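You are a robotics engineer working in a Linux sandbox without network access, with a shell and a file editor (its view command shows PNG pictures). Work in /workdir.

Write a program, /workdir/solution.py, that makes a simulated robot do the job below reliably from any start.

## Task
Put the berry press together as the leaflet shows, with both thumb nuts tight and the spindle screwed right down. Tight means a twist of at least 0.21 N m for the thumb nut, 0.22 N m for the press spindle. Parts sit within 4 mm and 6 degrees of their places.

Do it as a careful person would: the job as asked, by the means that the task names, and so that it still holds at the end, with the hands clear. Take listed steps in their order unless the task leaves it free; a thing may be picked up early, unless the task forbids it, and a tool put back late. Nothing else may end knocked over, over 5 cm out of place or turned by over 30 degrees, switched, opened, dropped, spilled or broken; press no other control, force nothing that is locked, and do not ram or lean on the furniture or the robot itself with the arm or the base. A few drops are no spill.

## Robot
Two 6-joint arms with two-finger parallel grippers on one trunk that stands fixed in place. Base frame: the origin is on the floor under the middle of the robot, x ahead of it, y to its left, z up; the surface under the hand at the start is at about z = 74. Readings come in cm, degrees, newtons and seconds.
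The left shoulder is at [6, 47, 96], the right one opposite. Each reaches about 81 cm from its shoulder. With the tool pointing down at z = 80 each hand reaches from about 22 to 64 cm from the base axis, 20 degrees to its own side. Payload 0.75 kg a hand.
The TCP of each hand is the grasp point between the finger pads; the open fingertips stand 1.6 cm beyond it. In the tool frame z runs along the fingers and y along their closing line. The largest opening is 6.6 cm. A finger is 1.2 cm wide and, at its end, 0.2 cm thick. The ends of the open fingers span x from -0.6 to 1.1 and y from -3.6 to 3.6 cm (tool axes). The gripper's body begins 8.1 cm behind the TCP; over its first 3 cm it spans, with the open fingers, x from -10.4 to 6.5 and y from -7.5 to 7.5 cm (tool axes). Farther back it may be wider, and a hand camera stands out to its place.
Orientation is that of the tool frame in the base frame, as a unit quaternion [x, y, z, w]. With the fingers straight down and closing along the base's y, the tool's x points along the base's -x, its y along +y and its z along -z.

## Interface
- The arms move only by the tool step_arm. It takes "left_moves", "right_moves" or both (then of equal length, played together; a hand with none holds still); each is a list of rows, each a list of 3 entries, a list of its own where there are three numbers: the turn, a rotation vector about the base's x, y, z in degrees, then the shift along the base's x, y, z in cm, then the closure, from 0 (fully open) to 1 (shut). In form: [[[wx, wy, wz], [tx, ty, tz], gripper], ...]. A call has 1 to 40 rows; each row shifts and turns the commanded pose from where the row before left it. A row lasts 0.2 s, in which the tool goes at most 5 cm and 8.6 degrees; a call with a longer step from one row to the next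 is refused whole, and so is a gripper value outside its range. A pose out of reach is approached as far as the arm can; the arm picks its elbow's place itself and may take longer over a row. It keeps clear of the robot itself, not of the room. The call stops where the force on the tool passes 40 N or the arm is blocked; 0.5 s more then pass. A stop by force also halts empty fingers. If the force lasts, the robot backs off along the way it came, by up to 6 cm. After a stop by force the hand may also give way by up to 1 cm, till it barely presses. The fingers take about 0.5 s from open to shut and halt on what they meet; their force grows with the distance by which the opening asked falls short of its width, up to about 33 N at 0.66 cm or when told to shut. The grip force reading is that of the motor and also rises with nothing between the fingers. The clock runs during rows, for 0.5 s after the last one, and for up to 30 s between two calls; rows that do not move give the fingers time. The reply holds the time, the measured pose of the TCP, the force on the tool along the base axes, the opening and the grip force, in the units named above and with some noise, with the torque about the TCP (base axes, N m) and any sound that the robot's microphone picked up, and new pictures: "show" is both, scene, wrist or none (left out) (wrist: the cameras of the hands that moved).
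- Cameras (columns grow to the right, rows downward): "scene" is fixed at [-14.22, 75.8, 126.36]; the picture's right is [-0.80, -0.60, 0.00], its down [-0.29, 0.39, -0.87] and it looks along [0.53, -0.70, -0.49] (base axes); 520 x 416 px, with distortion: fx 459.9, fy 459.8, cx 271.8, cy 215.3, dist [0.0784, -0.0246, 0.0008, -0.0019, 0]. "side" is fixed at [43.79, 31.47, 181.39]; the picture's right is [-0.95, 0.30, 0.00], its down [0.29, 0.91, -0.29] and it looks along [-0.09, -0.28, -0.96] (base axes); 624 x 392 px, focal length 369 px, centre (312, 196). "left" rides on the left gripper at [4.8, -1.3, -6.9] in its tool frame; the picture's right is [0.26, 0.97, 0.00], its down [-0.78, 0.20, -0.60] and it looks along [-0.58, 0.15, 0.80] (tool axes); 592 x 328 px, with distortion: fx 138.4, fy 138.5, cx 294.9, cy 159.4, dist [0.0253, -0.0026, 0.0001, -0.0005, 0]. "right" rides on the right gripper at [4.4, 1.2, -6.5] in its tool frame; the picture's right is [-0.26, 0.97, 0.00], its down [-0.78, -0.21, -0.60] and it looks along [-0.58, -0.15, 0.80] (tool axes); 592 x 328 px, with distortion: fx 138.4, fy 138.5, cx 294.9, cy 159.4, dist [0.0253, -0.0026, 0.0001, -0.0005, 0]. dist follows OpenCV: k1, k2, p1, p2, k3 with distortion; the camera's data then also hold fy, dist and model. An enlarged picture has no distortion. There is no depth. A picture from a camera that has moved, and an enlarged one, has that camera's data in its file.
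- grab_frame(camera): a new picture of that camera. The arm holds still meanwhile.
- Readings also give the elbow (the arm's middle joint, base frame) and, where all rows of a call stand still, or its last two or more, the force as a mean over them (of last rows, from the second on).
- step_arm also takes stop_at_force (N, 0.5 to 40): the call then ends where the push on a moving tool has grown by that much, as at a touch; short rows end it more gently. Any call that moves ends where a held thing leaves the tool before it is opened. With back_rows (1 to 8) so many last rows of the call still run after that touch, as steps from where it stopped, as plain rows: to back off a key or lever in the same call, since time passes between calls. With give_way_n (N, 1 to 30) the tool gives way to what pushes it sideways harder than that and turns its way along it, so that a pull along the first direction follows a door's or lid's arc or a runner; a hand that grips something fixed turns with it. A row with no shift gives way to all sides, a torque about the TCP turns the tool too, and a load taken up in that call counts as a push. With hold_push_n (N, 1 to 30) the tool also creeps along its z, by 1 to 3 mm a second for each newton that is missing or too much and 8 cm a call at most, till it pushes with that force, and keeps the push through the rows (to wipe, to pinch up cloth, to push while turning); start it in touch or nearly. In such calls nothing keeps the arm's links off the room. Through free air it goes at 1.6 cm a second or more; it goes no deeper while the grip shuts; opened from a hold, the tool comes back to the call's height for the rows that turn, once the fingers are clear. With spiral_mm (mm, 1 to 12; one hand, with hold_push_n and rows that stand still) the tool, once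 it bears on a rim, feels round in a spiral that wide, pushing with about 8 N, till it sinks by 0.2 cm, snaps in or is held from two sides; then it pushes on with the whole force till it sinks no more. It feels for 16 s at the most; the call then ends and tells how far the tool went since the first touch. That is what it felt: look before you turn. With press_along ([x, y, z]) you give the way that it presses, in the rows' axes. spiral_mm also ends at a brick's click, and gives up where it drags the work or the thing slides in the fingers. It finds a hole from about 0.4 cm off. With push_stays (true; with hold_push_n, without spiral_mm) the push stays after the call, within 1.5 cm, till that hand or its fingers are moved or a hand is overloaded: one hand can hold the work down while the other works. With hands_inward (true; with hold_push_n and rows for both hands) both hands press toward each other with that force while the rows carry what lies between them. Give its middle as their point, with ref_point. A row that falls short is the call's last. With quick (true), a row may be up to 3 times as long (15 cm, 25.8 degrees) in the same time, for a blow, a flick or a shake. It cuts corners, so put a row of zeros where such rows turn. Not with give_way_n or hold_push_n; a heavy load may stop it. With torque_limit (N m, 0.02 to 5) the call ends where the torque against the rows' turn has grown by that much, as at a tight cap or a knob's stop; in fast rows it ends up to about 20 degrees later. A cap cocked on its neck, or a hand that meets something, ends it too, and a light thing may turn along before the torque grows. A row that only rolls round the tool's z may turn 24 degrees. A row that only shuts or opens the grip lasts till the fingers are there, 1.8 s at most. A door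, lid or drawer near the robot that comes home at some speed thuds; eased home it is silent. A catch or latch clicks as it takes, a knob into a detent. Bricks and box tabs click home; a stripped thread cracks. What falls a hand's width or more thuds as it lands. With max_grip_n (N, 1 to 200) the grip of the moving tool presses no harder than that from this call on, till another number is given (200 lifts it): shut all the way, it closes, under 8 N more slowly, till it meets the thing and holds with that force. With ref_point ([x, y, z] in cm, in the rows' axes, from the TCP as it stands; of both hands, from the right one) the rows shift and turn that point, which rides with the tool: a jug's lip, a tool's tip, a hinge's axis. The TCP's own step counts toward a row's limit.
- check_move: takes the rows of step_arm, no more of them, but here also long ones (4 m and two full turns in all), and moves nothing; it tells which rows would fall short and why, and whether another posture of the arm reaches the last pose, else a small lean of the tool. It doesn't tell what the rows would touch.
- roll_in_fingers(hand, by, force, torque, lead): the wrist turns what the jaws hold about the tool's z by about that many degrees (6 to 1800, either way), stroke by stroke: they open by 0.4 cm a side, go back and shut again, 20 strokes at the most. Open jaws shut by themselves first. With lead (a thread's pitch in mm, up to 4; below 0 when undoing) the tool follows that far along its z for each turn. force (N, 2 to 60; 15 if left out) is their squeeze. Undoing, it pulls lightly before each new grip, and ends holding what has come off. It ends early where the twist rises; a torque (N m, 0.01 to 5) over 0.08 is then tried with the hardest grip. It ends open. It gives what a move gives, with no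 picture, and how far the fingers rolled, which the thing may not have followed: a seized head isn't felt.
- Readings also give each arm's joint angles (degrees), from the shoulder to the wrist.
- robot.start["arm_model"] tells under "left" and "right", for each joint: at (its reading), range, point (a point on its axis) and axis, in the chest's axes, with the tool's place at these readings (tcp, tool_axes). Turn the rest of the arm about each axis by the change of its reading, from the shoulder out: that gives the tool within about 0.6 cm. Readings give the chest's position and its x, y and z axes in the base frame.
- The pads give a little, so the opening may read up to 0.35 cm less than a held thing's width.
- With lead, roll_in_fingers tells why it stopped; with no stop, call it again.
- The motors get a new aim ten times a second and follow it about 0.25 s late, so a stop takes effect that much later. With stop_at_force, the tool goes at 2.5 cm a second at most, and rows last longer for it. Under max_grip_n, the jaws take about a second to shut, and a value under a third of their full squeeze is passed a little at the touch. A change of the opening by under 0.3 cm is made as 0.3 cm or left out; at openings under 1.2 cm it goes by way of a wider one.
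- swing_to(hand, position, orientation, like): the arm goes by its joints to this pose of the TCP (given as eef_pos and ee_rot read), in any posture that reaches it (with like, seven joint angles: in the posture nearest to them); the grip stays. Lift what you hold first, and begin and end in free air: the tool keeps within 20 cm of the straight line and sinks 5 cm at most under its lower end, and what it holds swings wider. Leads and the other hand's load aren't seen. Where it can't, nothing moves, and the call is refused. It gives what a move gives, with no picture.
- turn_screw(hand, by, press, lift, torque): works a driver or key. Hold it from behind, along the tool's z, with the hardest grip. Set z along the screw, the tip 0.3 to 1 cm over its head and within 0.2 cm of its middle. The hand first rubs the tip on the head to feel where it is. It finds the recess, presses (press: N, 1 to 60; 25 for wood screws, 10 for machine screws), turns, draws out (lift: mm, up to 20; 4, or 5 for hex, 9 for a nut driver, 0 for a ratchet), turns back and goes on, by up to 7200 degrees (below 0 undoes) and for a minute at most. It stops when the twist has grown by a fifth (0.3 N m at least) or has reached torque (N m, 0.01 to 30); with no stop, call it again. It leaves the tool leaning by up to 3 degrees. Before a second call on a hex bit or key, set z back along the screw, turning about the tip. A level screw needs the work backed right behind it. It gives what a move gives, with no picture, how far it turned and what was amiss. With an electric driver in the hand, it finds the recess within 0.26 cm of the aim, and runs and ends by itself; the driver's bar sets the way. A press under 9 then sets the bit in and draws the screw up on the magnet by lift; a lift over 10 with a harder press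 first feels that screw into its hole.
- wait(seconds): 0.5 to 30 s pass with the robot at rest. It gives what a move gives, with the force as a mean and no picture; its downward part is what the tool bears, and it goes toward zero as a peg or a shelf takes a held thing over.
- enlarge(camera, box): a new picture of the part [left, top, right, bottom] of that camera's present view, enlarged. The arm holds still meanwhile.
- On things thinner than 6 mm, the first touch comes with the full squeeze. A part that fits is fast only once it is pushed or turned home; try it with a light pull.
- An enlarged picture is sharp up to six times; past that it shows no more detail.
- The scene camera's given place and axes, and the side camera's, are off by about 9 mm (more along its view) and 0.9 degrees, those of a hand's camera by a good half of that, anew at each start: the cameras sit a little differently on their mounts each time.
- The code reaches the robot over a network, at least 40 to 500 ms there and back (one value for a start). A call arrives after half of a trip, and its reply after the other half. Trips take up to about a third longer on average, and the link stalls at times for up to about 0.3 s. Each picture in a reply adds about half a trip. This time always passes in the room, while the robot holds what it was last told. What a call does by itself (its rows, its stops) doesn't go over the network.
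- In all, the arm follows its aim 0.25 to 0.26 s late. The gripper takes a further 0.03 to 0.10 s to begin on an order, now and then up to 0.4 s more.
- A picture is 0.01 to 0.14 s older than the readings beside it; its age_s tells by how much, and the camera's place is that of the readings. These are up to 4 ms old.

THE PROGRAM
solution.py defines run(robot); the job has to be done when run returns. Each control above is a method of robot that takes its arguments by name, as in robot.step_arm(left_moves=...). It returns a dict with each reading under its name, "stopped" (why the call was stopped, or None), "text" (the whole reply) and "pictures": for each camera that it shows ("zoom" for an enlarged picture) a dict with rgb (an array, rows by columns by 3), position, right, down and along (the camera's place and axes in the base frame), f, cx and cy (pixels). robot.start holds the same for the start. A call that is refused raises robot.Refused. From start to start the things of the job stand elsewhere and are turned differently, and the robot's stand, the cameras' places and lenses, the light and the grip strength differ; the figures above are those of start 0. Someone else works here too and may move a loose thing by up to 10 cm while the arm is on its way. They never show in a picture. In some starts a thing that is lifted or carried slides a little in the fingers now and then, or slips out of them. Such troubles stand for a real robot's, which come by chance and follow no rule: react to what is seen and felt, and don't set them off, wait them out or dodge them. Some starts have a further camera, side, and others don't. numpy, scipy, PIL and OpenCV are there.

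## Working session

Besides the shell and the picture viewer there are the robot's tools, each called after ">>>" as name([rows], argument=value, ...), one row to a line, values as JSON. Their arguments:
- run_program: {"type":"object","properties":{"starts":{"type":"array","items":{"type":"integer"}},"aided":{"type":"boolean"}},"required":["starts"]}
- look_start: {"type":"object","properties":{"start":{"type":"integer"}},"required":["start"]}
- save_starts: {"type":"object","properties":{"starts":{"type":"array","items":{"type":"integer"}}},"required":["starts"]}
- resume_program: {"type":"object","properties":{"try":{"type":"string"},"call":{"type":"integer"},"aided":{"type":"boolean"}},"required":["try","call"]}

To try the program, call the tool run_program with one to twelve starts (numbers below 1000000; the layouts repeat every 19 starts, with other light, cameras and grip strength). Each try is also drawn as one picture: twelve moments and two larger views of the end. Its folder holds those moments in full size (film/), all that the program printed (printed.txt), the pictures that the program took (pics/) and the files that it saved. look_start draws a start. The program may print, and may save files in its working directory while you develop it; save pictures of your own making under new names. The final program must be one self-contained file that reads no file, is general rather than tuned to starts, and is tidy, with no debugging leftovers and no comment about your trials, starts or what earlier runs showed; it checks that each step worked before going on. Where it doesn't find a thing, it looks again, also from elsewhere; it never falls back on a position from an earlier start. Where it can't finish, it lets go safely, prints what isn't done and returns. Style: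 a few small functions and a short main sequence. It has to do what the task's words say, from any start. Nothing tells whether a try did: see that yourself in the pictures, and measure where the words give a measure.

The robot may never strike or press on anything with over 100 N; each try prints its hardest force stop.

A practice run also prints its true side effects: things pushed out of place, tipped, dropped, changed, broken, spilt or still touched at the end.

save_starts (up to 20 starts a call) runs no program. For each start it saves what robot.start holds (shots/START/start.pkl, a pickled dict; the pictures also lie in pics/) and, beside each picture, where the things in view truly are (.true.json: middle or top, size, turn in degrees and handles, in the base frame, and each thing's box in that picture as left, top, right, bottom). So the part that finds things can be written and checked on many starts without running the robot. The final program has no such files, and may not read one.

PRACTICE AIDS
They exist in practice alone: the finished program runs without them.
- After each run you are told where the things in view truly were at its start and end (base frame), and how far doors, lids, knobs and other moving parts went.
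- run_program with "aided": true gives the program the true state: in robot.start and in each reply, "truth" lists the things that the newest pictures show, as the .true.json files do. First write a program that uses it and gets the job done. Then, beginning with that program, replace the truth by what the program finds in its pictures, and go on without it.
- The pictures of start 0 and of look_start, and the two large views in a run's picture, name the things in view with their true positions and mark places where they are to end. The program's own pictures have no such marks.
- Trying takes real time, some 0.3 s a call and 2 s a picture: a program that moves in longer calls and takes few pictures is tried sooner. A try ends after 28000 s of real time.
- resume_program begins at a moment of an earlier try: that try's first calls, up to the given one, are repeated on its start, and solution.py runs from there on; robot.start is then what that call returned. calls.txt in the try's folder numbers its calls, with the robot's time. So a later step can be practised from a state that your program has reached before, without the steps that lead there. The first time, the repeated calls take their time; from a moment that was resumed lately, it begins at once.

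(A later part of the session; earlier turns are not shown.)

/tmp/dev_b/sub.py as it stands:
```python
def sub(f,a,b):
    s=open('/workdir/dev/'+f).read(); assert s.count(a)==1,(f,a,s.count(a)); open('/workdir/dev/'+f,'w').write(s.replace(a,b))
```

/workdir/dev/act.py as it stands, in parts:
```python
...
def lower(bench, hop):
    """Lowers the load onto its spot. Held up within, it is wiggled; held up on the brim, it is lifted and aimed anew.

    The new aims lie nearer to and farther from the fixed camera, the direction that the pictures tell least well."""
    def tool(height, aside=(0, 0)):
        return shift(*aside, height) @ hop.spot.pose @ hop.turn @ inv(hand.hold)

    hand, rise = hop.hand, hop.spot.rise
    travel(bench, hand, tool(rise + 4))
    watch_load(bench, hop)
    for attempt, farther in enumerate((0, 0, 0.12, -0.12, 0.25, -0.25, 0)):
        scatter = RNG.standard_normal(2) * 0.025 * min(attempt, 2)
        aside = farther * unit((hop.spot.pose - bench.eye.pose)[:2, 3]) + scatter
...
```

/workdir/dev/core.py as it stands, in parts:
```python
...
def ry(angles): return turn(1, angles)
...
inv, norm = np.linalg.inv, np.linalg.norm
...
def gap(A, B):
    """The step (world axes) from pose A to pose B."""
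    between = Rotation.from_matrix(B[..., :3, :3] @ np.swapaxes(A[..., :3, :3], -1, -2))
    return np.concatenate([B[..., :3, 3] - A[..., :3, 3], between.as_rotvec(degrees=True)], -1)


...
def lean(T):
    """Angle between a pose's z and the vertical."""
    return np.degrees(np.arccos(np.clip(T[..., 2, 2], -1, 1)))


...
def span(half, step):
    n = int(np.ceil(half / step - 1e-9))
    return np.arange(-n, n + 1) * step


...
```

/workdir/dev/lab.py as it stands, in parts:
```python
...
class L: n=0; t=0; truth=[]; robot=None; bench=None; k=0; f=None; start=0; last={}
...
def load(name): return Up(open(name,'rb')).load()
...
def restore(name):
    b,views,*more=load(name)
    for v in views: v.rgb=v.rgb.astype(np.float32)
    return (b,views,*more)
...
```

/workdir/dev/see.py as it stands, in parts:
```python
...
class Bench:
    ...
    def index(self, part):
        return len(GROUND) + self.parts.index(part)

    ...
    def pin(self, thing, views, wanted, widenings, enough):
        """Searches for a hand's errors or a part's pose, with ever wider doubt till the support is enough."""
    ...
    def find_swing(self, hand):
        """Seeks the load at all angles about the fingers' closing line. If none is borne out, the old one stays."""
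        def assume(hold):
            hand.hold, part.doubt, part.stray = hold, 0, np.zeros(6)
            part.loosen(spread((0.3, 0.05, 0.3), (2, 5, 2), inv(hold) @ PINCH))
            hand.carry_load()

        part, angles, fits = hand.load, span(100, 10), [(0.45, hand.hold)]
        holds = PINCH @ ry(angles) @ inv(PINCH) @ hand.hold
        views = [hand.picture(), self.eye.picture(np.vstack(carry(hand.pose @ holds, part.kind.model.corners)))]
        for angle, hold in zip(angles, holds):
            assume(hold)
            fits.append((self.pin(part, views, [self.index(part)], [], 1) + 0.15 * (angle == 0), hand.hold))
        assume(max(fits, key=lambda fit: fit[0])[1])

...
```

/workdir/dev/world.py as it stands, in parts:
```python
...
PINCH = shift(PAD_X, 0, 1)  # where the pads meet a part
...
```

```bash
cd /workdir/dev; cat arm.py plan.py
```

```text
from world import *


# ------------------------------------------------------------------ one arm
# Joints: waist, shoulder (from upright), elbow (from straight), forearm roll, wrist pitch, wrist roll.

STIFFNESS = 2.3                                          # of shoulder and elbow, N m per degree
STICTION = np.array([0.13, 0.95, 0.42, 0.1, 0.12, 0.1])  # how far a joint's aim must lead it before it moves
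DRAG = np.array([0, -0.33, -0.03, 0, 0, 0])              # the lead in the middle of that band
SAG = np.array([0, 0.55, 0.5, 0, 0, 0])                  # a further lag, which the force doesn't show
LIMITS = np.array([[-150, -60, 10, -170, 8, -172], [150, 79, 150, 170, 123, 172]])


class Mishap(Exception):
    """Something went wrong that is worth another try."""


def ease(s):
    s = np.clip(s, 0, 1)
    return s * s * (3 - 2 * s)


class Hand:
    """An arm with its gripper and camera, in the world's frame.

    errors: true less read, as learnt from the pictures, of six joints, the shoulder's place and the camera's mount.
    load: the part that is carried. hold: its pose in the tool's axes."""

    def __init__(self, robot, side, base):
        self.robot, self.side, self.base = robot, side, base
        model = robot.start['arm_model'][side]
        points = np.array(model['point'] + [model['tcp']])[[1, 3, 5, 7]]
        self.shoulder, self.lengths = points[0] + robot.start['chest position'], norm(np.diff(points, axis=0), axis=1)
        self.first_doubt = np.diag(np.square([1.5, 1.5, 2, 4, 3, 4, 1.2, 1.2, 0.6, 0, 0, 0, 0, 0, 0]))
        self.doubt = self.first_doubt + np.diag(np.square([0] * 9 + [0.35, 0.35, 0.6, 0.4, 0.4, 0.4]))
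        self.errors, self.stray = np.zeros(15), np.zeros(15)
        self.closure, self.load, self.hold, self.hop = 0., None, None, None
        self.read = self.aim = self.solve(self.read_pose(robot.start))
        self.drift = 10
        self.note(robot.start)
        self.lens = View(robot.start['pictures'][side])
        self.mount = inv(self.read_pose(robot.start)) @ self.lens.read

    # -- kinematics in the robot's base frame, and in the world's

    def chain(self, q):
        upper, fore, hand = self.lengths
        waist, shoulder, elbow, roll, pitch, twist = np.moveaxis(q, -1, 0)
        wrist = shift(*self.shoulder) @ rz(waist) @ ry(shoulder) @ shift(z=upper) @ ry(elbow) @ shift(z=fore)
        return wrist @ rz(roll) @ ry(pitch) @ shift(z=hand) @ rz(twist)

    def solve(self, T, least_bend=0):
        upper, fore, hand = self.lengths
        x, y, z = np.moveaxis(T[..., :3, 3] - hand * T[..., :3, 2] - self.shoulder, -1, 0)
        stretch = (x * x + y * y + z * z - upper ** 2 - fore ** 2) / (2 * upper * fore)
        waist, elbow = np.arctan2(y, x), np.arccos(np.clip(stretch, -1, np.cos(np.radians(least_bend))))
        shoulder = np.arctan2(np.hypot(x, y), z) - np.arctan2(fore * np.sin(elbow), upper + fore * np.cos(elbow))
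        R = ry(-np.degrees(shoulder + elbow)) @ rz(-np.degrees(waist)) @ T
        roll, twist = np.arctan2(R[..., 1, 2], R[..., 0, 2]), np.arctan2(R[..., 2, 1], -R[..., 2, 0])
        pitch = np.arccos(np.clip(R[..., 2, 2], -1, 1))
        return np.degrees(np.stack([waist, shoulder, elbow, roll, pitch, twist], -1))

    @property
    def stand(self):
        """The robot's base frame, as this arm has found it."""
        return self.base @ shift(*self.errors[6:9])

    def tool_at(self, read, errors=None):
        errors = self.errors if errors is None else errors
        return self.base @ shift(*errors[6:9]) @ self.chain(read + errors[:6])

    def camera_at(self, read, errors=None):
        errors = self.errors if errors is None else errors
        return self.tool_at(read, errors) @ self.mount @ motion(errors[9:])

    def joints_for(self, tools, least_bend=25):
        """The readings at which the tool truly has these poses, or comes as near as it can."""
        return np.clip(self.solve(inv(self.stand) @ tools, least_bend + self.errors[2]) - self.errors[:6], *LIMITS)

    def own_room(self, tools, openings):
        """How far the robot will reckon the gripper to be from its platform; it doesn't go where they would touch."""
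        edge = carry(inv(self.chain(self.joints_for(tools))), PLATFORM_EDGE)
        return gripper_room(edge, openings[:, None]).min(-1) + 0.3

    def slopes(self, pose_at):
        """Steps of the tool or the camera, in its own axes, per unit of each error."""
        moved = np.array([pose_at(self.read, self.errors + 0.01 * e) for e in np.eye(15)])
        return gap(shift(), inv(pose_at(self.read)) @ moved).T / 0.01

    @property
    def pose(self):
        return self.tool_at(self.read)

    @property
    def holding(self):
        return self.opening > self.hop.width - 0.55

    def strain(self, tools):
        """How awkward these tool poses are for the arm; infinite where it can't hold them well."""
        _, shoulder, elbow, roll, pitch, twist = np.moveaxis(self.joints_for(tools), -1, 0)
        stretched = (np.maximum(48 - elbow, 0) / 16) ** 2 + (np.maximum(36 - elbow, 0) / 5) ** 2
        cost = stretched + ((180 - lean(tools)) / 40) ** 2 + (roll / 60) ** 2 + (20 / pitch) ** 2 + (twist / 150) ** 4
        arm_fine = (elbow > 26) & (elbow < 135) & (shoulder < 77)
        wrist_fine = (np.abs(roll) < 150) & (pitch > 16) & (pitch < 118) & (np.abs(twist) < 165)
        return np.where(arm_fine & wrist_fine & (lean(tools) > 95), cost, np.inf)

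    # -- readings

    def read_pose(self, reply):
        T = shift(*reply[self.side + '_eef_pos'])
        T[:3, :3] = Rotation.from_quat(reply[self.side + '_ee_rot']).as_matrix()
        return T

    def moved_to(self, read):
        travel = np.abs(read - self.read).max()
        self.doubt = self.doubt + np.diag(np.square([0.1] * 6 + [0.06] * 3 + [0] * 6)) * (0.05 + travel / 30)
        self.read, self.drift = read, self.drift + (travel / 10) ** 2
        self.carry_load()

    def carry_load(self):
        if self.load:
            self.load.pose = self.pose @ self.hold

    def note(self, reply, free=True):
        """Takes a reply in. In free air the force tells how far shoulder and elbow lag behind the motors' aim."""
        self.moved_to(self.solve(self.read_pose(reply)))
        self.opening = reply[self.side + '_finger_gap']
        self.force = np.array(reply.get(self.side + '_mean force', reply[self.side + '_contact_force']))
        wrists = self.chain(self.read + np.vstack([np.zeros(6), np.eye(6) / 100])) @ [0, 0, -self.lengths[2], 1]
        force = self.force + (self.load.kind.weight if self.load else 0) * UP
        self.lead = (wrists[0] - wrists[1:])[:, :3] @ force * np.degrees(1) / STIFFNESS * [0, 1, 1, 0, 0, 0]
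        if free:
            self.drift = (self.drift + 0.05) / (self.drift + 1.05)
            self.aim = self.aim + self.drift * (self.read + self.lead - self.aim)
        if np.abs(self.read + self.lead - self.aim).max() > 8:
            self.aim = self.read + self.lead

    # -- moving

    def leads(self, path):
        """How far the aims have to lead on this way through joint readings."""
        reach = norm(carry(self.chain(path[-1]), [0, 0, -10])[:2] - self.shoulder[:2])
        slip, leads = np.zeros(6), []
        for step in np.diff(path, axis=0, prepend=[self.read]):
            slip = np.clip(slip + step / 0.12, -1, 1)
            leads.append((DRAG + slip * STICTION) * [1, reach / 55, 1, 1, 1, 1])
        return np.array(leads)

    def rows_to(self, aims):
        poses = self.chain(np.vstack([self.aim, aims]) - SAG)
        steps, self.aim = gap(poses[:-1], poses[1:]), aims[-1]
        lengths = np.maximum(norm(steps[:, :3], axis=1) / 4.9, norm(steps[:, 3:], axis=1) / 8.5)
        parts = np.ceil(lengths + 1e-6).astype(int)
        return [[list(step[3:]), list(step[:3]), self.closure]
                for step in np.repeat(steps / parts[:, None], parts, axis=0)]

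    def still(self, count):
        return [[[0, 0, 0], [0, 0, 0], self.closure]] * count

    def send(self, rows, free, **options):
        for first in range(0, len(rows), 40):
            reply = self.robot.step_arm(**{self.side + '_moves': rows[first:first + 40]}, **options)
            self.note(reply, free and first + 40 >= len(rows))
            if reply['stopped']:
                self.aim, self.drift = self.read + self.lead, 10
                return reply['stopped']

    def follow(self, path, free=True, **options):
        """Runs through joint readings, a row each; tells why it was stopped, if it was. free: no touch is expected."""
        stopped = self.send(self.rows_to(path + self.leads(path)) + self.still(2), free, **options)
        if stopped and self.hop:
            self.note(self.robot.wait(seconds=0.6), False)
        if self.load and not self.holding:
            raise Mishap(f'the {self.load.kind.name} slipped out of the fingers')
        if stopped and free:
            raise Mishap(stopped)
        return stopped

    def line(self, *goals, pace=1.5):
        """Joint readings along straight ways from pose to pose, at about `pace` cm a row."""
        poses = [self.pose]
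        for goal in goals:
            step = gap(poses[-1], goal)
            rows = int(np.ceil(max(norm(step[:3]) / pace, norm(step[3:]) / 4) + 1e-6))
            poses += list(nudge(poses[-1], ease(np.arange(1, rows + 1) / rows)[:, None] * step))
        return self.joints_for(np.array(poses[1:]))

    def off(self, goal):
        """How far the tool, or the foot of its load, is beside where this pose has it; height counts less."""
        points = carry(self.hold, self.load.kind.foot) if self.load else [[0, 0, 1]]
        return norm((carry(goal, points) - carry(self.pose, points)) * [1, 1, 0.3], axis=1).max()

    def move(self, goal, within=0.3, pace=1.5, free=True):
        """Goes straight to a pose; tries again while it is farther off than that."""
        for _ in range(4):
            self.follow(self.line(goal, pace=pace), free)
            if self.off(goal) < within:
                break

    def haul(self, way):
        """Takes the tool along a way against a steady drag: the aims move on by what is missing of each short step.

        Fingers that push ease off upward where they bear down, which adds to the drag, and stop once they climb."""
        start, length, pushing = self.pose, norm(way), not self.hop.width
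        self.follow(self.line(shift(*unit(way) * 0.5) @ start), False)
        for _ in range(10 + int(2 * length)):
            moved = (self.pose - start)[:3, 3]
            done, rise = moved @ unit(way), pushing * np.clip(moved[2] + 0.04 * self.force[2], -0.3, 1)
            if done > length - 0.3 or pushing and done > 1.5 and moved[2] > 0.35:
                break
            missing = self.joints_for(shift(*unit(way) * (done + 0.7) + rise * UP) @ start) - self.read
            aims = np.linspace(self.aim, self.aim + missing * [1 if pushing else 2, 1, 1, 1, 1, 0.5], 4)[1:]
            if self.send(self.rows_to(aims), False):
                break

    def open_to(self, opening, at=None):
        """Moves the fingers, with the joints at rest in the middle of their friction."""
        rows = self.rows_to((self.read if at is None else self.joints_for(at)) + self.leads(self.read[None]))
        self.closure = float(np.clip(1 - opening / WIDEST, 0, 1))
        self.send(rows + self.still(1), False)

    def picture(self, points=None):
        """What the hand's camera sees; enlarged to these points, if any are given."""
        if points is None:
            view = View(self.robot.grab_frame(camera=self.side)['pictures'][self.side])
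        else:
            self.lens.pose = self.camera_at(self.read)
            view = View(self.robot.enlarge(camera=self.side, box=self.lens.frame(points, 5))['pictures']['zoom'])
        self.moved_to(self.solve(view.read @ inv(self.mount)))
        view.source, view.joints, view.opening, view.pose = self, self.read, self.opening, self.camera_at(self.read)
        return view

    def limbs(self):
        """The arm's bulk, as models with their poses."""
        q = self.read + self.errors[:6]
        upper = self.stand @ shift(*self.shoulder) @ rz(q[0]) @ ry(q[1])
        return [(LIMB, upper), (LIMB, upper @ shift(z=self.lengths[0]) @ ry(q[2])), (BODY_MODEL, self.pose)]


class Eye:
    """The fixed camera."""

    def __init__(self, robot, base):
        self.robot, self.lens = robot, View(robot.start['pictures']['scene'])
        self.first_doubt = self.doubt = spread(1.2, 1.2)
        self.pose, self.stray = base @ self.lens.read, np.zeros(6)

    def picture(self, points):
        self.lens.pose = self.pose
        view = View(self.robot.enlarge(camera='scene', box=self.lens.frame(points, 6))['pictures']['zoom'])
        view.source, view.pose = self, self.pose
        return view
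from arm import *


# ------------------------------------------------------------------ planning

RNG = np.random.default_rng(0)

# One pick and place. grasp: the tool's pose in the part's axes. The part goes from source to spot and is turned there.
Hop = namedtuple('Hop', 'part hand grasp width source spot turn')


def way_out(kind, tools):
    """How open fingers leave a part: as nearly up as their closing line allows, or back from under a handle."""
    closing = tools[..., :3, 1]
    return -tools[..., :3, 2] if kind is SPINDLE else unit(UP - closing * closing[..., 2:])


def backed(kind, tools, distance):
    result = tools.copy()
    result[..., :3, 3] += way_out(kind, tools) * np.asarray(distance)[..., None]
    return result


def hover_height(kind, pose, tools):
    """How far the fingers have to back off to be clear of the part."""
    tips, way = tools[..., :3, 3] + TIP_Z * tools[..., :3, 2], way_out(kind, tools)
    return np.clip((way @ carry(pose, kind.model.cloud).T).max(-1) - (way * tips).sum(-1) + 1.5, 2.7, 8)


def levelled(kind, pose):
    """A round part's pose, spun so that its y is level."""
    side = np.cross(UP, pose[:3, 2])
    if not kind.round or norm(side) < 0.03:
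        return pose
    x, y, _ = side @ pose[:3, :3]
    return pose @ rz(np.degrees(np.arctan2(-x, y)))


def in_sight(hand, tools, points):
    """The share of these points that the hand's camera has in the band between its fingers and the picture's top."""
    x, y, z = np.moveaxis(carry(inv(tools), points) - hand.mount[:3, 3], -1, 0)
    return ((x > -0.45 * z) & (x < 0.24 * z) & (np.abs(y) < 1.5 * z)).mean(-1)


def grasp_costs(hand, kind, spot, cloud):
    """For every grasp of a part on this spot (if it is held, for the present one): its cost, and the best turn."""
    pose, rise, turns = spot.pose, spot.rise, kind.turns if spot.turns is None else spot.turns
    grasps, widths = (inv(hand.hold)[None], np.array([hand.hop.width])) if hand.load else (kind.grasps, kind.widths)
    tools = pose @ turns @ grasps[:, None]
    costs = hand.strain(tools) + (np.abs(tools[..., 2, 1]) / 0.5) ** 2
    some = np.nonzero(costs < 14)
    tools, opening = tools[some], widths[some[0]] + PLAY
    stages = [tools, backed(kind, tools, 1.2), backed(kind, tools, hover_height(kind, pose, tools)),
              shift(z=rise / 2 + 0.7) @ tools, shift(z=rise + 1.5) @ tools]
    cost = np.max([costs[some]] + [hand.strain(stage) for stage in (stages[2], stages[4])], axis=0)
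    if spot.on:
        cost += 2 * np.maximum(1 - in_sight(hand, stages[4], carry(spot.on.pose, BASE.samples)) / 0.35, 0) ** 2
    cloud = cloud[norm(cloud - pose[:3, 3], axis=1) < 25 + rise + norm(kind.model.high[:2])]
    room = np.where(cost < 16, 2., 0)
    for stage in stages:
        free = room > 0.1
        room[free] = np.min([room[free], tool_room(stage[free], opening[free], cloud),
                             hand.own_room(stage[free], opening[free])], axis=0)
    costs = np.full(costs.shape, np.inf)
    costs[some] = np.where(room > 0.1, cost + (0.3 / np.maximum(room, 0.1)) ** 2, np.inf)
    return costs.min(1), turns[costs.argmin(1)]


def free_places(bench, kind, rest, cloud, cost=0):
    """Spots on the board or the table, handy and clear of all else, for a part that is put down like this."""
    around, spots = cKDTree(cloud[cloud[:, 2] > -0.5, :2]), []
    places = grid(np.arange(-22, 9, 2), np.arange(-48, 49, 2))
    places = np.c_[places, floor_at(places)]
    for yaw in [0] if kind.round and rest[2, 2] > 0.99 else range(0, 180 if rest[2, 2] > 0.99 else 360, 30):
        points = places[:, None] + carry(rz(yaw) @ rest, kind.model.cloud[::1 + len(kind.model.cloud) // 60])
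        level = np.ptp(floor_at(np.array([0.96 * points, 1.04 * points])), axis=(0, 2)) == 0
        free = level & (np.abs(points[..., 0] + 7) < 17.5).all(1)
        free &= around.query(points[..., :2], distance_upper_bound=2.5)[0].min(1) > 2.5
        for handy in carry(bench.stand, [(32, y, 75) for y in (0, 0, 0, 25, -25)]):
            if free.any():
                place = places[free][(norm(places - handy, axis=1) - 3 * places[:, 2])[free].argmin()]
                free &= norm(places - place, axis=1) > 7
                spots.append(Spot(shift(*place) @ rz(yaw) @ rest, cost=cost - place[2]))
    return spots


def parking(bench, part, cloud):
    """Other spots where a part can be put down, to be taken again otherwise or by the other hand."""
    kind = part.kind
    spots = [spot for spot in SOCKETS.get(kind, []) if norm(cloud - carry(spot.pose, [0, 0, 5.5]), axis=1).min() > 1.6]
    fallen = [(part.as_it_is, 5)] if kind in (STAVE, POST, RAM) and lean(part.pose) > 60 else []
    for rest, cost in kind.parks + fallen:
        spots += free_places(bench, kind, rest, cloud, cost)
    return [spot for spot in spots
            if spot.turns is not None or part.strayed_from(kind.nearest(spot.pose, part.pose)) > 1.5]


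def filling_order(bench, kind):
    """The seats of this kind, ordered so that the ones that are filled first hinder the others least."""
    def cost(seat):
        filled = np.vstack([cloud] + [carry(other.pose, kind.model.cloud) for other in seats if other is not seat])
        return min(min(grasp_costs(hand, kind, seat, filled)[0] + kind.costs) for hand in bench.hands)

    seats, cloud, order = list(bench.seats[kind]), bench.cloud(*bench.loose(kind)), []
    while seats:
        order.insert(0, min(seats, key=cost))
        seats.remove(order[0])
    return order


def way_in(bench):
    """How the base gets to where one arm reaches all of it from above: straight toward the robot, then slantwise.

    Returns the two stops, the parts that lie in the way, and the level points that the base sweeps."""
    def swept(corner, end):
        low = BASE.model.cloud[BASE.model.cloud[:, 2] < 2.1][::2, :2]
        track = np.vstack([np.linspace((0, 0), corner, 8), np.linspace(corner, end, 6)])
        return cKDTree((track[:, None] + low).reshape(-1, 2))

    def blocks(points):
        return way.query(points[:, :2], distance_upper_bound=1.5)[0].min() < 1.5

    straight, aside = grid(np.arange(0, 14, 0.5), span(10, 0.5)).T
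    corners, ends, options = np.c_[-straight, 0 * aside], np.c_[-straight - np.abs(aside), aside], []
    reach = np.array([norm(ends - carry(hand.stand, hand.shoulder)[:2], axis=1) for hand in bench.hands])
    costs = (np.maximum(reach - 53, 0) ** 2 + [[0], [2]]).min(0) + 0.25 * norm(ends, axis=1) + (straight > 0) / 2
    for k in np.argsort(np.where(ends[:, 0] > -14.2, costs, np.inf)):
        if options and costs[k] > min(options)[0]:
            break
        way = swept(corners[k], ends[k])
        if not blocks(STANDS.cloud):
            options.append((costs[k] + 2 * sum(blocks(part.cloud) for part in bench.loose()), k))
    k = min(options)[1]
    way = swept(corners[k], ends[k])
    return [corners[k], ends[k]], [part for part in bench.loose() if blocks(part.cloud)], way.data


def plan(bench, parts, goals, whim=0, dislike=0):
    """The first hop of the cheapest chain of hops that brings one of the parts to one of the goals, or None.

    whim: how much chance is added to the costs, so that a second try goes another way.
    dislike: a further cost for each grasp."""
    def add(spot, cloud):
        spots.append(spot)
        tables.append([grasp_costs(hand, kind, spot, cloud) for hand in bench.hands])

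    kind, spots, tables = parts[0].kind, [], []
    cloud = bench.cloud(*bench.riders(parts[0])) if len(parts) == 1 else bench.cloud()
    for part in parts:
        add(Spot(levelled(kind, part.pose), part.depth_in(SOCKETS.get(kind, []) + goals), np.inf), bench.cloud(part))
    ends = [np.inf] * len(parts) + [0] * len(goals)
    for batch in (lambda: goals), (lambda: parking(bench, parts[0], cloud)):
        for spot in batch():
            add(spot, cloud)
        costs = np.array([[table[0] for table in pair] for pair in tables])
        costs += whim * RNG.random(costs.shape)
        fares = np.array([spot.cost + 4 for spot in spots])
        hops = costs[:, None] + costs + kind.costs + dislike + fares[:, None, None]
        cheapest, onward = hops.min((2, 3)), np.r_[ends, np.full(len(spots) - len(ends), np.inf)]
        for _ in range(2):
            onward[len(ends):] = (cheapest + onward).min(1)[len(ends):]
        totals = cheapest[:len(parts)] + onward
        if totals.min() < 10:
            break
    if np.isfinite(totals.min()):
        source, to = np.unravel_index(totals.argmin(), totals.shape)
        h, g = np.unravel_index(hops[source, to].argmin(), hops.shape[2:])
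        part, taken, put = parts[source], tables[source][h][1][g], tables[to][h][1][g]
        grasp = inv(part.pose) @ spots[source].pose @ taken @ kind.grasps[g]
        return Hop(part, bench.hands[h], grasp, kind.widths[g], Spot(part.pose, spots[source].rise),
                   spots[to], put @ kind.grasps[g] @ inv(grasp))


def plan_onward(bench, hop, spots):
    """The hop carried on to the best of these spots, with the part as it now lies in the fingers, or None."""
    options = [(*grasp_costs(hop.hand, hop.part.kind, spot, bench.cloud(hop.part)), spot) for spot in spots]
    costs, turns, spot = min(options, key=lambda option: option[0][0] + option[2].cost, default=([np.inf], None, None))
    return hop._replace(grasp=inv(hop.hand.hold), spot=spot, turn=turns[0]) if np.isfinite(costs[0]) else None


def slip_room(grasp):
    """How far the gripper stays from the seated hoop if fingers that push the base slip over its rim and along it."""
    tip = carry(grasp, [PAD_X, 0, TIP_Z])
    slipped = np.array([shift(*carry(rz(way), tip * [0.75, 0.75, 2]) - tip) @ grasp for way in (-18, 0, 18)])
    return gripper_room(carry(inv(slipped) @ SEATS[HOOP][0][0], HOOP.model.cloud), 0).min()


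def plan_slide(bench, place, whim):
    """A hop that takes the base up to 5 cm nearer to a place, and that way.

    It goes along the line through its middle and the fingers; the arm is stiffest if its shoulder is on that line."""
    base, way = bench.base, np.r_[place - bench.base.pose[:2, 3], 0]
    tools = base.pose @ BASE.grasps
    outward = unit((carry(tools, [[PAD_X, 0, 1]])[:, 0] - base.pose[:3, 3]) * [1, 1, 0])
    forward, pushing = outward * np.sign(BASE.widths - 0.1)[:, None], BASE.widths == 0
    in_line = np.array([outward @ unit((carry(hand.stand, hand.shoulder) - base.middle) * [1, 1, 0])
                        for hand in bench.hands])
    ahead, tight = forward @ unit(way), np.maximum(2 - np.array([slip_room(grasp) for grasp in BASE.grasps]), 0)
    dislike = np.where(ahead > 0.5, 30 * (1 - ahead) + pushing * (200 * (1 - in_line) + 10 * tight), np.inf)
    hop = plan(bench, [base], [Spot(shift(*unit(way) * min(norm(way), 5)) @ base.pose)], whim, dislike)
    if not hop:
        return None, way
    forward = forward[np.abs(BASE.grasps - hop.grasp).sum((1, 2)).argmin()]
    return hop, forward * min(forward @ way + (hop.width == 0), 5)


def plan_stroke(bench, part):
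    """A hop that only takes hold of a part on its thread, and how many degrees clockwise that hold can turn it."""
    kind, cloud, options = part.kind, bench.cloud(part), []
    pose = shift(*part.pose[:3, 3]) @ rz(heading(part.pose))
    for hand in bench.hands:
        for g in np.flatnonzero((lean(kind.grasps) > 141) & (kind.costs == 0)):
            tools = pose @ rz(np.arange(0, -720, -15)) @ kind.grasps[g]
            costs = np.maximum(hand.strain(tools), hand.strain(backed(kind, tools, 3)))
            costs[np.tile(tool_room(tools[:24], kind.widths[g] + PLAY, cloud) < 0.2, 2)] = np.inf
            smooth = np.abs(np.diff(hand.joints_for(tools), axis=0)).max(1) < 40
            for first in range(0, 24, 24 // len(kind.turns)):
                steps = min(np.argmin(np.r_[(np.isfinite(costs[1:]) & smooth)[first:], False]), 18)
                worth = steps - (180 - lean(kind.grasps[g])) / 4 - costs[first:first + steps + 1].max() / 2
                hop = Hop(part, hand, inv(pose) @ tools[first], kind.widths[g], Spot(part.pose), None, None)
                options.append((worth, len(options), 15 * steps, hop))
    worth, _, angle, hop = max(options)
    return (hop, angle) if np.isfinite(worth) and angle else (None, 0)


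def clearance(hand, tools, cloud):
    """How much room (5 at the most) the gripper and its load have at these poses."""
    free = tool_room(tools, max(hand.opening, WIDEST * (1 - hand.closure)), cloud)
    if hand.load:
        points = carry(tools @ hand.hold, hand.load.kind.model.cloud[::2])
        nearest = cKDTree(cloud).query(points, distance_upper_bound=5)[0]
        free = np.minimum(free, np.minimum(nearest, open_room(points)).min(1))
    return np.minimum(free, 5)


def route(hand, goal, cloud):
    """Joint readings for a way to these: up as far as is needed, across and down; slowly where it is narrow."""
    def raised(joints, level):
        tool = hand.tool_at(joints)
        rises = np.arange(1, min(level - carry(tool, lowest)[:, 2].min(), 22), 1.2)
        return np.vstack([joints, *(hand.joints_for(shift(z=rise) @ tool, min(joints[2], 42)) for rise in rises)])

    tried, lowest = [], carry(hand.hold, hand.load.kind.model.corners) if hand.load else [[0, 0, TIP_Z]]
    for level in (0, 5, 8, 12, 16, 21, 26):
        stops = np.vstack([raised(hand.read, level), raised(goal, level)[::-1]])
        path = np.vstack([hand.read] + [np.linspace(a, b, 2 + int(norm((b - a) / [1.5, 1.5, 2.5, 5, 4, 6])))[1:]
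                                        for a, b in zip(stops, stops[1:])])
        tools = hand.tool_at(path)
        steps, free = gap(tools[:-1], tools[1:]), clearance(hand, tools, cloud)
        aside = np.r_[0, np.cumsum(norm(steps * [1, 1, 0.2, 0.1, 0.1, 0.1], axis=1))]
        wanted = np.minimum(np.minimum(free[0] + 0.3 * aside, free[-1] + 0.3 * (aside[-1] - aside)) - 0.3, 2.5)
        tried.append((max((wanted - free).max(), 0) + level / 100, len(tried), path, steps, free))
        if (free >= wanted).all():
            break
    _, _, path, steps, free = min(tried)
    lengths = np.maximum(norm(steps[:, :3], axis=1), norm(steps[:, 3:], axis=1) / 2) + 1e-6
    done = np.cumsum(lengths) - lengths / 2
    paces = np.minimum(np.clip(0.5 + free[1:], 1, 4), np.sqrt(0.2 + 1.5 * np.minimum(done, lengths.sum() - done)))
    paces = np.minimum(paces, np.maximum(path[1:, 2] / 12 - 1.2, 1))  # friction reads as a great force in a long arm
    rows = np.r_[0, np.cumsum(lengths / paces)]
    marks = np.linspace(0, rows[-1], 3 + int(rows[-1]))[1:]
    return np.transpose([np.interp(marks, rows, joint) for joint in path.T])


def viewpoint(hand, target, distance, cloud, slant=0):
    """A tool pose at which the hand's camera has the target in clear view, about `slant` degrees from above."""
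    way, tilt, roll, extra = grid(np.arange(0, 360, 15), np.arange(0, 76, 7.5), np.arange(0, 360, 30), [0, 4, 8, 14]).T
    back = motion(np.outer(distance + extra, [0, 0, -1, 0, 0, 0]))
    tools = shift(*target) @ rz(way) @ ry(180 - tilt) @ rz(roll) @ back @ ry(8) @ shift(*-hand.mount[:3, 3])
    far = norm(hand.joints_for(tools) - hand.read, axis=1)
    costs = hand.strain(tools) + ((tilt - slant) / 20) ** 2 + extra / 4 + (far / 120) ** 2
    order = np.argsort(costs)[:min(300, np.isfinite(costs).sum())]
    free = order[tool_room(tools[order], WIDEST, cloud) > 3]
    return tools[free[0]] if len(free) else None
```

```bash
cd /workdir/dev; cat e51.py; echo ------; cat o50.py; echo -----; ls ../runs | tail -8; ls ../runs/051_start33 ../runs/051_start33/st | head -60
```

```text
UNTIL='stave'
def loosen_once(r,pre,bench,hop):
    hand=hop.hand
    if hop.part.kind is HOOP and not getattr(L,'swung',0):
        L.swung=1; start=hand.pose; way=unit((hop.part.middle-start[:3,3])*[1,1,0]); top=np.radians({1004:85,20:55,26:70,22:30}.get(L.start,75))
        hand.send(hand.still(3),True,max_grip_n=3)
        arc=[shift(*way*14.3*(1-np.cos(a))+UP*(14.3*np.sin(a)-2))@start for a in np.linspace(0.15,top,20)]
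        hand.follow(hand.joints_for(np.array(arc)),False,show='scene'); log('WEAK',hand.opening,true_of(hop.part))
        hand.send(hand.still(5),False,max_grip_n=200)
        hand.follow(hand.line(shift(z=4)@hand.pose),show='scene'); log('FIRM',hand.opening,true_of(hop.part))
@guarded
def run(robot):
    wrap(None,'pick_up',loosen_once)
    wrap(Bench,'find_swing',lambda r,pre,b,h:log('SWING',gap(pre,h.hold),f'lean {lean(h.load.pose):.0f}',true_of(h.load)),lambda b,h:h.hold)
    wrap(None,'plan_onward',lambda r,pre,b,hop,spots:log('ONWARD',len(spots),*([r.spot.pose[:3,3],f'lean {lean(r.spot.pose):.0f} tilt {180-lean(r.spot.pose@r.turn@r.grasp):.0f}'] if r else ['NONE'])))
    bench=Bench(Rec(robot))
    print('left:',job(bench))
    if L.start in (1009,1006):
        def stop(r,pre,b,hop):
            if hop.spot.on: print('beam over its seat, mishaps',b.mishaps); raise SystemExit
        wrap(None,'watch_load',stop)
        persist(bench,fill,BEAM,bench.seats[BEAM][0]); return
    def once(bench):
        if getattr(L,'swung',0):
            hop=bench.loose(HOOP) and plan(bench,bench.loose(HOOP),bench.seats[HOOP]); print('again',bool(hop),[p.middle for p in bench.loose(HOOP)]); return True
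        return fill(bench,HOOP,bench.seats[HOOP][0])
    bench.seats[HOOP][0].place=shift(z=8.38)
    persist(bench,once)
    withdraw(bench)
------
import sys,json,glob; from main import *
np.set_printoptions(precision=2,suppress=True,linewidth=200)
run=sys.argv[1]; B=np.array([*map(float,sys.argv[2].split(',')),75.2])
def cam(f):
    j=json.load(open(f)); T=shift(*j['position']); T[:3,:3]=Rotation.from_matrix(np.c_[j['right'],j['down'],j['along']]).as_matrix(); return T
M=shift(4.4,1.2,-6.5); M[:3,:3]=Rotation.from_matrix(np.c_[[-0.26,0.97,0],[-0.78,-0.21,-0.6],[-0.58,-0.15,0.8]]).as_matrix()
for n in sys.argv[3:]:
    T=shift(*-B)@cam(f'/workdir/runs/{run}/pics/{n}_right.json')@inv(M)
    hoop=carry(SEATS[HOOP][0][0],HOOP.model.cloud); r=gripper_room(carry(inv(T),hoop),2.2)
    print(n,'tcp',T[:3,3],'z',T[:3,2],'x',T[:3,0],'room',r.min(),'at',hoop[r.argmin()],'in tool',carry(inv(T),hoop[r.argmin()]))
-----
049_start26
050_start1004
050_start20
050_start33
051_start1004
051_start22
051_start26
051_start33
../runs/051_start33:
calls.txt
ck133.pkl
ck19.pkl
ck190.pkl
ck229.pkl
ck70.pkl
film
film.png
log.txt
ov
pics
printed.txt
solution.py
st

../runs/051_start33/st:
0007.pkl
0007.truth
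0014.pkl
0014.truth
0019.pkl
0019.truth
0021.pkl
0021.truth
0025.pkl
0025.truth
0027.pkl
0027.truth
0029.pkl
0029.truth
0032.pkl
0032.truth
0034.pkl
0034.truth
0036.pkl
0036.truth
0038.pkl
0038.truth
0044.pkl
0044.truth
0052.pkl
0052.truth
0059.pkl
0059.truth
0065.pkl
0065.truth
0070.pkl
0070.truth
0075.pkl
0075.truth
0091.pkl
0091.truth
0095.pkl
0095.truth
0111.pkl
0111.truth
0116.pkl
0116.truth
0133.pkl
```

```bash
cd /workdir; cat runs/051_start33/log.txt | cut -c1-200 | sed -n 1,200p | grep -n -E 'SWING|WEAK|FIRM|again|Trying|hoop' | head -40; cat dev/lab.py | head -90
```

```text
24:[34 43s] identify hoop q0.77 [ -4.54 -20.51   0.8 ] lean 0 true-est [0.04 0.01 0.  ] tilt 0 yaw -90.0
183:[190 269s] PLAN hoop [ -4.59 -20.28   0.86] right 1.36 tilt 30>30 to [-14.13   5.78   8.46] [  71.   66.   35.  -28.   73. -101.]
186:[195 282s] look r b0.64 q0.81 hand [-0.06  0.    0.14  0.39  0.35  0.1 ] hoop [ 0.03 -0.14 -0.03 -0.21  0.06 -0.16] at [ -4.56 -20.42   0.83] lean 0.0 true-est [-0.04 -0.08 -0.03] tilt 0 yaw -90.0 bas
196:[202 296s] WEAK 1.39 true-est [-4.87 -0.16 -6.4 ] tilt 67 yaw -90.0
198:[204 300s] FIRM 1.36 true-est [-4.94 -0.18 -6.36] tilt 67 yaw -91.0
200:[208 302s] pin hoop q0.25 [ 0.06  0.51  2.11 15.91 -2.82  1.76]
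from main import *
import pickle,time,os,sys,functools,traceback
np.set_printoptions(precision=2,suppress=True,linewidth=220)
KINDS={k.name:k for k in [*SEATS,BASE]}; KIND={'oak stave':STAVE,'basket hoop':HOOP,'press ram':RAM,'hollow post':POST,'press beam':BEAM,'thumb nut':NUT,'press spindle':SPINDLE}
BASES={0:(45,7),7:(45,7),10:(45,7),1:(45,2),11:(45,2),2:(50,-8),3:(40,-8),15:(40,-8),4:(40,2),5:(40,2),8:(40,2),6:(55,-3),9:(45,-13),16:(45,-13),12:(45,-3),13:(45,-3),14:(55,2),17:(55,2),18:(45,-8)}
class L: n=0; t=0; truth=[]; robot=None; bench=None; k=0; f=None; start=0; last={}
def log(*a):
    if L.f is None: L.f=open('log.txt','a')
    print(f'[{L.n} {L.t:.0f}s]',*a,file=L.f,flush=True)
class Rec:
    def __init__(s,robot):
        s.r=robot; s.start=robot.start; s.Refused=robot.Refused; L.robot=s; L.truth=robot.start.get('truth',[])
        L.start=int(os.getcwd().split('start')[-1])
    def __getattr__(s,n):
        f=getattr(s.r,n)
        def g(**k):
            r=f(**k); L.n+=1; L.t=r.get('t',L.t); L.truth=r.get('truth') or L.truth
            if 't' in r: L.last=r
            if r.get('stopped'): log('STOPPED',r['stopped'])
            for line in r.get('text','').split('\n'):
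                if 'sound' in line.lower() or 'heard' in line.lower(): log('SOUND',line)
            return r
        return g
def true_of(part):
    T=L.truth['things'] if isinstance(L.truth,dict) else L.truth
    c=[(np.array(t['centre'])-[*BASES[L.start%19],75.2]-part.middle,t) for t in T if KIND.get(t['name']) is part.kind and 'centre' in t]
    if not c: return ''
    d,t=min(c,key=lambda x:norm(x[0])); return f"true-est {d} tilt {t['tilt']} yaw {t['yaw']}"
class Pk(pickle.Pickler):
    def persistent_id(s,o):
        if isinstance(o,Kind): return ('kind',o.name)
        if o is L.robot and o is not None: return ('robot',)
        if isinstance(o,type) and issubclass(o,Exception) and o is not np.linalg.LinAlgError: return ('exc',o is Mishap)
class Up(pickle.Unpickler):
    def persistent_load(s,p): return KINDS[p[1]] if p[0]=='kind' else (Mishap if p[1] or not L.robot else L.robot.Refused) if p[0]=='exc' else L.robot
    def find_class(s,m,n): return globals()[n] if n in globals() and not m.startswith(('numpy','scipy')) else super().find_class(m,n)
class Box: pass
def dump(o,name):
    mod=sys.modules.setdefault(Bench.__module__,Box())
    for c in (Bench,Eye,Hand,Part,View,Spot,Hop,Edges): setattr(mod,c.__name__,c)
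    with open(name,'wb') as f: Pk(f).dump(o)
def load(name): return Up(open(name,'rb')).load()
def checkpoint(bench,*more): dump((L.n,bench,*more),f'ck{L.n}.pkl'); log('CHECKPOINT')
def draw(bench,view,wanted=None,s=1):
    sc=bench.scene(view); e=view.outline(sc,wanted if wanted is not None else range(1,len(GROUND)+len(bench.parts)+2),4)
    im=cv2.resize(np.clip(view.rgb,0,255).astype(np.uint8),None,fx=s,fy=s,interpolation=cv2.INTER_CUBIC)
    if len(e.point):
        _,miss,w=view.match(e,4)
        for p,m,ww in zip((view.project(e.point)+.5)*s-.5,miss,w):
            cv2.circle(im,(int(round(p[0])),int(round(p[1]))),1 if s>1 or view.f[0]>200 else 0,(0,255,0) if abs(m)<max(1.2,view.f[0]/250) and ww>.3 else (255,0,0),-1)
    return im
def wrap(owner,name,after=None,before=None):
    f=globals()[name] if owner is None else getattr(owner,name)
    @functools.wraps(f)
    def g(*a,**k):
        pre=before(*a,**k) if before else None
        r=f(*a,**k)
        if after: after(r,pre,*a,**k)
        return r
    if owner is None: globals()[name]=g
    else: setattr(owner,name,g)
SEEN=[]
def snap(bench,tag=''):
    os.makedirs('ov',exist_ok=True)
    if SEEN:
        im=np.hstack([cv2.resize(x,(x.shape[1]*328//x.shape[0],328),interpolation=cv2.INTER_AREA) for x in (draw(bench,v) for v in SEEN[-3:])]); cv2.putText(im,f'{L.n} {tag}',(5,322),0,.5,(255,255,0),1)
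        cv2.imwrite(f'ov/{L.n:04d}.jpg',im[...,::-1])
    SEEN.clear()
def slim(v):
    import copy
    w=copy.copy(v); w.maps={}; w.rgb=np.clip(v.rgb+.5,0,255).astype(np.uint8); return w
def keep(bench,views,*more):
    os.makedirs('st',exist_ok=True)
    for h in (*bench.hands,bench.eye): h.lens.rgb=None; h.lens.valid=None
    dump((bench,[slim(v) for v in views],*more),f'st/{L.n:04d}.pkl'); pickle.dump(L.truth,open(f'st/{L.n:04d}.truth','wb'))
def restore(name):
    b,views,*more=load(name)
    for v in views: v.rgb=v.rgb.astype(np.float32)
    return (b,views,*more)
def instrument():
    for c in Hand,Eye: wrap(c,'picture',lambda r,pre,*a,**k:([v.maps.clear() for v in SEEN[:-2]],SEEN.append(r)))
    wrap(Bench,'set_eye',lambda r,pre,b:(log(f'eye q{r:.2f}',gap(pre,b.eye.pose),gap(shift(),b.base.pose)),keep(b,SEEN[-3:]),snap(b)),lambda b:b.eye.pose)
    def looked(r,pre,b,hand,part=None,*a,**k):
        r=max(b.support(v,[b.index(part)]) for v in r[1:]) if part else 0
        log(f'look {hand.side[0]} b{L.bearing:.2f} q{r:.2f} hand',gap(pre[0],hand.pose),*([part.kind.name,gap(pre[1],part.pose),'at',part.middle,f'lean {lean(part.pose):.1f}',true_of(part)] if part else []),'base',gap(shift(),b.base.pose)[[0,1,5]])
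        keep(b,SEEN[-3:],b.parts.index(part) if part else None); snap(b,f'q{r:.2f}')
    wrap(Bench,'look',looked,lambda b,hand,part=None,*a,**k:(hand.pose,part.pose if part else None))
    def ident(r,pre,b,views,kind):
        view=views[0]
        if r[1] is None or len(views)<2: return
```

```bash
cd /workdir/dev; python - <<'E'
from sub import sub
sub('see.py','''        part, angles, fits = hand.load, span(100, 10), [(0.45, hand.hold)]
        holds = PINCH @ ry(angles) @ inv(PINCH) @ hand.hold
''','''        part, fits = hand.load, [(0.45, hand.hold)]
        holds = np.array([hand.hold, *PINCH @ ry(span(100, 10)) @ inv(hand.hop.grasp @ PINCH)])
''')
sub('see.py','''        for angle, hold in zip(angles, holds):
            assume(hold)
            fits.append((self.pin(part, views, [self.index(part)], [], 1) + 0.15 * (angle == 0), hand.hold))
''','''        for k, hold in enumerate(holds):
            assume(hold)
            fits.append((self.pin(part, views, [self.index(part)], [], 1) + 0.15 * (k == 0), hand.hold))
''')
sub('act.py','''    The new aims lie nearer to and farther from the fixed camera, the direction that the pictures tell least well."""''',
'''    The new aims lie nearer to and farther from the fixed camera, the direction that the pictures tell least well.
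    A spindle that leans in its hole is set in anew."""''')
E
sed -n 196,240p ../runs/051_start33/log.txt | cut -c1-220; ls ../runs/051_start33/st | tail -30 | tr '\n' ' '; sed -n 90,140p lab.py | cut -c1-250
```

```text
[202 296s] WEAK 1.39 true-est [-4.87 -0.16 -6.4 ] tilt 67 yaw -90.0
[204 300s]   follow 3 miss [-0.24 -0.23 -0.74 -0.53  0.71 -0.27] F [ 2.3  1.2 -8.3] M [0.07, -0.14, 0.09] lead [-1.78 -0.87] foot [  5.52 -20.83  16.56]
[204 300s] FIRM 1.36 true-est [-4.94 -0.18 -6.36] tilt 67 yaw -91.0
[205 302s]   follow 8 miss [-0.24 -0.03 -0.53 -0.73  1.12  0.08] F [ 8.5  8.2 -4.3] M [-0.1, 0.26, -0.12] lead [-1.43  0.21] foot [ -4.76 -20.32  16.49]
[208 302s] pin hoop q0.25 [ 0.06  0.51  2.11 15.91 -2.82  1.76]
[208 302s] look r b0.57 q0.33 hand [-0.13 -0.1  -0.01 -0.05 -0.17 -0.01] hoop [-0.13  0.53  2.22 15.07 -2.36  2.84] at [ -4.91 -19.99  19.48] lean 14.6 true-est [-4.69 -0.51 -8.58] tilt 67 yaw -90.0 base [-14.11   5.66  
[208 302s] MISHAP the hoop has slid in the fingers
[211 302s] pin hoop q0.21 [0. 0. 0. 0. 0. 0.]
[211 302s] look r b0.62 q0.31 hand [-0.03 -0.02  0.02 -0.02 -0.02  0.03] hoop [-0.09 -0.04  0.13 -0.93  1.1  -0.1 ] at [ -4.99 -20.01  19.62] lean 13.6 true-est [-4.71 -0.49 -8.72] tilt 67 yaw -90.0 base [-14.11   5.66  
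[212 308s]   follow 5 miss [-0.07  0.06 -0.44 -0.25  0.19 -0.03] F [ 1.8  1.8 -8.6] M [0.08, -0.12, 0.09] lead [-1.6  -0.88] foot [ -5.06 -19.77  22.14]
[214 308s] SWING [0. 0. 0. 0. 0. 0.] lean 13 true-est [-4.74 -0.55 -8.73] tilt 68 yaw -90.0
[215 313s]   follow 7 miss [ 0.03  0.74  2.01  0.3  -2.32  2.11] F [-11.5  -6.7  23.5] M [-0.51, 0.09, -0.21] lead [4.96 1.83] foot [ -1.51 -18.68  15.79]
[216 316s] STOPPED stopped in row 14 (right hand): the force on the tool passed its limit at 46 N (the readings are from after the stop); the commanded pose is now the measured one
[217 318s]   follow 31 miss [ 5.11  0.03 12.77  3.14 -6.85  0.78] F [-2.8 -2.3  2. ] M [-0.15, -0.06, 0.11] lead [0.61 0.03] foot [  0.36 -19.64  16.69]
[218 319s]   open 2.16 -> 2.17 F0.1 [-0.03  0.05  0.04  0.55  0.13 -0.54]
[219 322s]   follow 10 miss [ 0.01  0.24  0.81  1.37 -0.73 -0.65] F [ 1.7  1.4 -5.5] M [0.09, -0.17, 0.13] lead [-1.16 -0.59]
[222 322s] pin hoop q0.04 [0. 0. 0. 0. 0. 0.]
[222 322s] look r b0.62 q0.04 hand [-0.1  -0.07  0.02 -0.03  0.22  0.04] hoop [-0.  0.  0.  0. -0. -0.] at [ -4.59 -20.28   0.86] lean 0.2 true-est [-9.41 -0.12 -0.06] tilt 0 yaw -93.0 base [-14.11   5.66   0.76]
[222 322s] FORGET hoop [ -4.59 -20.28   0.86] true-est [-9.41 -0.12 -0.06] tilt 0 yaw -93.0
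[223 328s]   follow 13 miss [ 0.04 -0.16 -0.31  0.3   0.55  0.04] F [-8.6 -5.5 -2.6] M [0.06, -0.22, -0.02] lead [ 0.41 -0.58]
[224 329s]   open 6.60 -> 6.61 F0.1 [-0.05 -0.03 -0.   -0.15  0.22  0.05]
[225 329s] look r b0.58 q0.00 hand [-0.1  -0.08 -0.01  0.    0.01 -0.03] base [-14.11   5.66   0.75]
[229 329s] identify hoop q0.68 [-13.98 -20.4    0.81] lean 0 true-est [-0.02  0.   -0.01] tilt 0 yaw -93.0
[229 329s] PLAN hoop [-13.98 -20.4    0.81] right 1.36 tilt 30>30 to [-14.11   5.64   8.41] [ 70.  66.  35. -28.  73.  78.]
[229 329s] DONE once  mishaps 1 cpu 73 rss 351
[229 329s] CHECKPOINT
[230 338s]   follow 20 miss [-0.14 -0.06  0.06  0.33 -0.05  0.04] F [7.5 0.1 3.8] M [0.09, -0.02, 0.0] lead [-0.63  0.41]
0111.pkl 0111.truth 0116.pkl 0116.truth 0133.pkl 0133.truth 0137.pkl 0137.truth 0153.pkl 0153.truth 0157.pkl 0157.truth 0171.pkl 0171.truth 0177.pkl 0177.truth 0190.pkl 0190.truth 0195.pkl 0195.truth 0208.pkl 0208.truth 0211.pkl 0211.truth 0222.pkl 0222.truth 0225.pkl 0225.truth 0229.pkl 0229.truth         if r[1] is None or len(views)<2: return
        log(f'identify {kind.name} q{r[0]:.2f}',r[1].middle,f'lean {lean(r[1].pose):.0f}',true_of(r[1])); keep(b,views,kind)
        b.parts.append(r[1]); os.makedirs('ov',exist_ok=True); cv2.imwrite(f'ov/{L.n:04d}i.jpg',np.hstack([cv2.resize(x,(x.shape[1]*328//x.shape[0],328)) for x in (draw(b,v,[b.index(r[1])]) for v in views)])[...,::-1]); b.parts.pop()
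    wrap(Bench,'identify',ident)
    wrap(Bench,'pin',lambda r,pre,b,t,v,w,wi,en:log(f'pin {t.side if t in b.hands else t.kind.name} q{r:.2f}',gap(pre,t.pose)) if wi and (r<.35 or norm(gap(pre,t.pose)[:3])>1) else 0,lambda b,t,*a:t.pose)
    wrap(Bench,'pin',lambda r,pre,b,t,*a:setattr(L,'bearing',r) if t in b.hands else 0)
    def fol(r,pre,h,path,*a,**k):
        log(f'  follow {len(path)} miss',gap(h.tool_at(path[-1]),h.pose),'F',h.force.round(1),'M',L.last.get(h.side+'_ft_torque'),'lead',h.lead[1:3],*(['foot',h.load.pose[:3,3]] if h.load else []))
    wrap(Hand,'follow',fol)
    wrap(Hand,'haul',lambda r,pre,h,way:log('HAUL',way,gap(pre,h.pose),'F',h.force.round(1),h.opening),lambda h,*a:h.pose)
    wrap(Hand,'send',lambda r,pre,h,rows,*a,**k:log('   send',h.pose[:3,3],'F',h.force.round(1),h.opening) if len(rows)==3 else 0)
    wrap(Hand,'open_to',lambda r,pre,h,o,*a,**k:log(f'  open {o:.2f} -> {h.opening} F{L.last[h.side+"_grasp_force"]}',gap(pre,h.pose)),lambda h,*a,**k:h.pose)
    def planned(r,pre,b,parts,goals,*a,**k):
        log('PLAN',parts[0].kind.name,*((r.part.middle,r.hand.side,r.width,f'tilt {180-lean(r.part.pose@r.grasp):.0f}>{180-lean((r.spot.pose@r.turn)@r.grasp):.0f} to',(r.spot.pose@r.turn)[:3,3],r.hand.joints_for((r.spot.pose@r.turn)@r.grasp).round())
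    wrap(None,'plan',planned)
    wrap(None,'plan_stroke',lambda r,pre,b,p:log('STROKE',p.kind.name,p.pose[:3,3],r[1],*([r[0].hand.side,f'tilt {180-lean(r[0].grasp):.0f}'] if r[0] else [])))
    wrap(None,'turn_once',lambda r,pre,b,p,m:log('TURNED',r))
    wrap(None,'forget',lambda r,pre,b,p:log('FORGET',p.kind.name,p.middle,true_of(p)))
    init=Mishap.__init__
    Mishap.__init__=lambda s,*a:(init(s,*a),log('MISHAP',*a))[0]
def resume(robot,path):
    Rec(robot); L.n,*r=load('/workdir/runs/'+path); return r
def guarded(f):
    @functools.wraps(f)
    def g(robot):
        instrument()
        try: f(robot)
        except SystemExit: pass
        except Exception: t=traceback.format_exc(); log(t); print('CRASH',t[-350:])
    return g
```

```bash
cd /workdir/dev; ls ../runs/051_start33/pics | grep -E '^2(0[5-9]|1[0-9])' | tr '\n' ' '; cat > o51.py <<'E'
import json,glob,sys
from lab import *
from PIL import Image
R='/workdir/runs/051_start33/'
def pic(n):
    f=[x for x in glob.glob(R+f'pics/{n}_*.png')][0]; j=json.load(open(f[:-4]+'.json')); j['rgb']=np.array(Image.open(f).convert('RGB')); return j
class Rob:
    Refused=type('Refused',(Exception,),{})
    def grab_frame(s,camera): return {'pictures':{camera:pic(sys.argv[1])}}
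    def enlarge(s,camera,box): return {'pictures':{'zoom':pic(sys.argv[2])}}
L.robot=Rob()
b,views,*_=restore(R+'st/0211.pkl')
h=b.hands[1]; pre=h.hold; t=time.time()
b.find_swing(h); print(gap(pre,h.hold),lean(h.load.pose),h.load.middle,time.time()-t)
E
python o51.py 213 214
```

```text
205_right.json 205_right.png 206_zoom.json 206_zoom.png 207_zoom.json 207_zoom.png 219_right.json 219_right.png Traceback (most recent call last):
  File "/workdir/dev/o51.py", line 14, in <module>
    b.find_swing(h); print(gap(pre,h.hold),lean(h.load.pose),h.load.middle,time.time()-t)
    ~~~~~~~~~~~~^^^
  File "/workdir/dev/see.py", line 383, in find_swing
    views = [hand.picture(), self.eye.picture(np.vstack(carry(hand.pose @ holds, part.kind.model.corners)))]
             ~~~~~~~~~~~~^^
  File "/workdir/dev/arm.py", line 225, in picture
    view = View(self.robot.grab_frame(camera=self.side)['pictures'][self.side])
                ~~~~~~~~~~~~~~~~~~~~~^^^^^^^^^^^^^^^^^^
  File "/workdir/dev/o51.py", line 9, in grab_frame
    def grab_frame(s,camera): return {'pictures':{camera:pic(sys.argv[1])}}
                                                         ~~~^^^^^^^^^^^^^
  File "/workdir/dev/o51.py", line 6, in pic
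    f=[x for x in glob.glob(R+f'pics/{n}_*.png')][0]; j=json.load(open(f[:-4]+'.json')); j['rgb']=np.array(Image.open(f).convert('RGB')); return j
      ~~~~~~~~~~~~~~~~~~~~~~~~~~~~~~~~~~~~~~~~~~~^^^
IndexError: list index out of range
```

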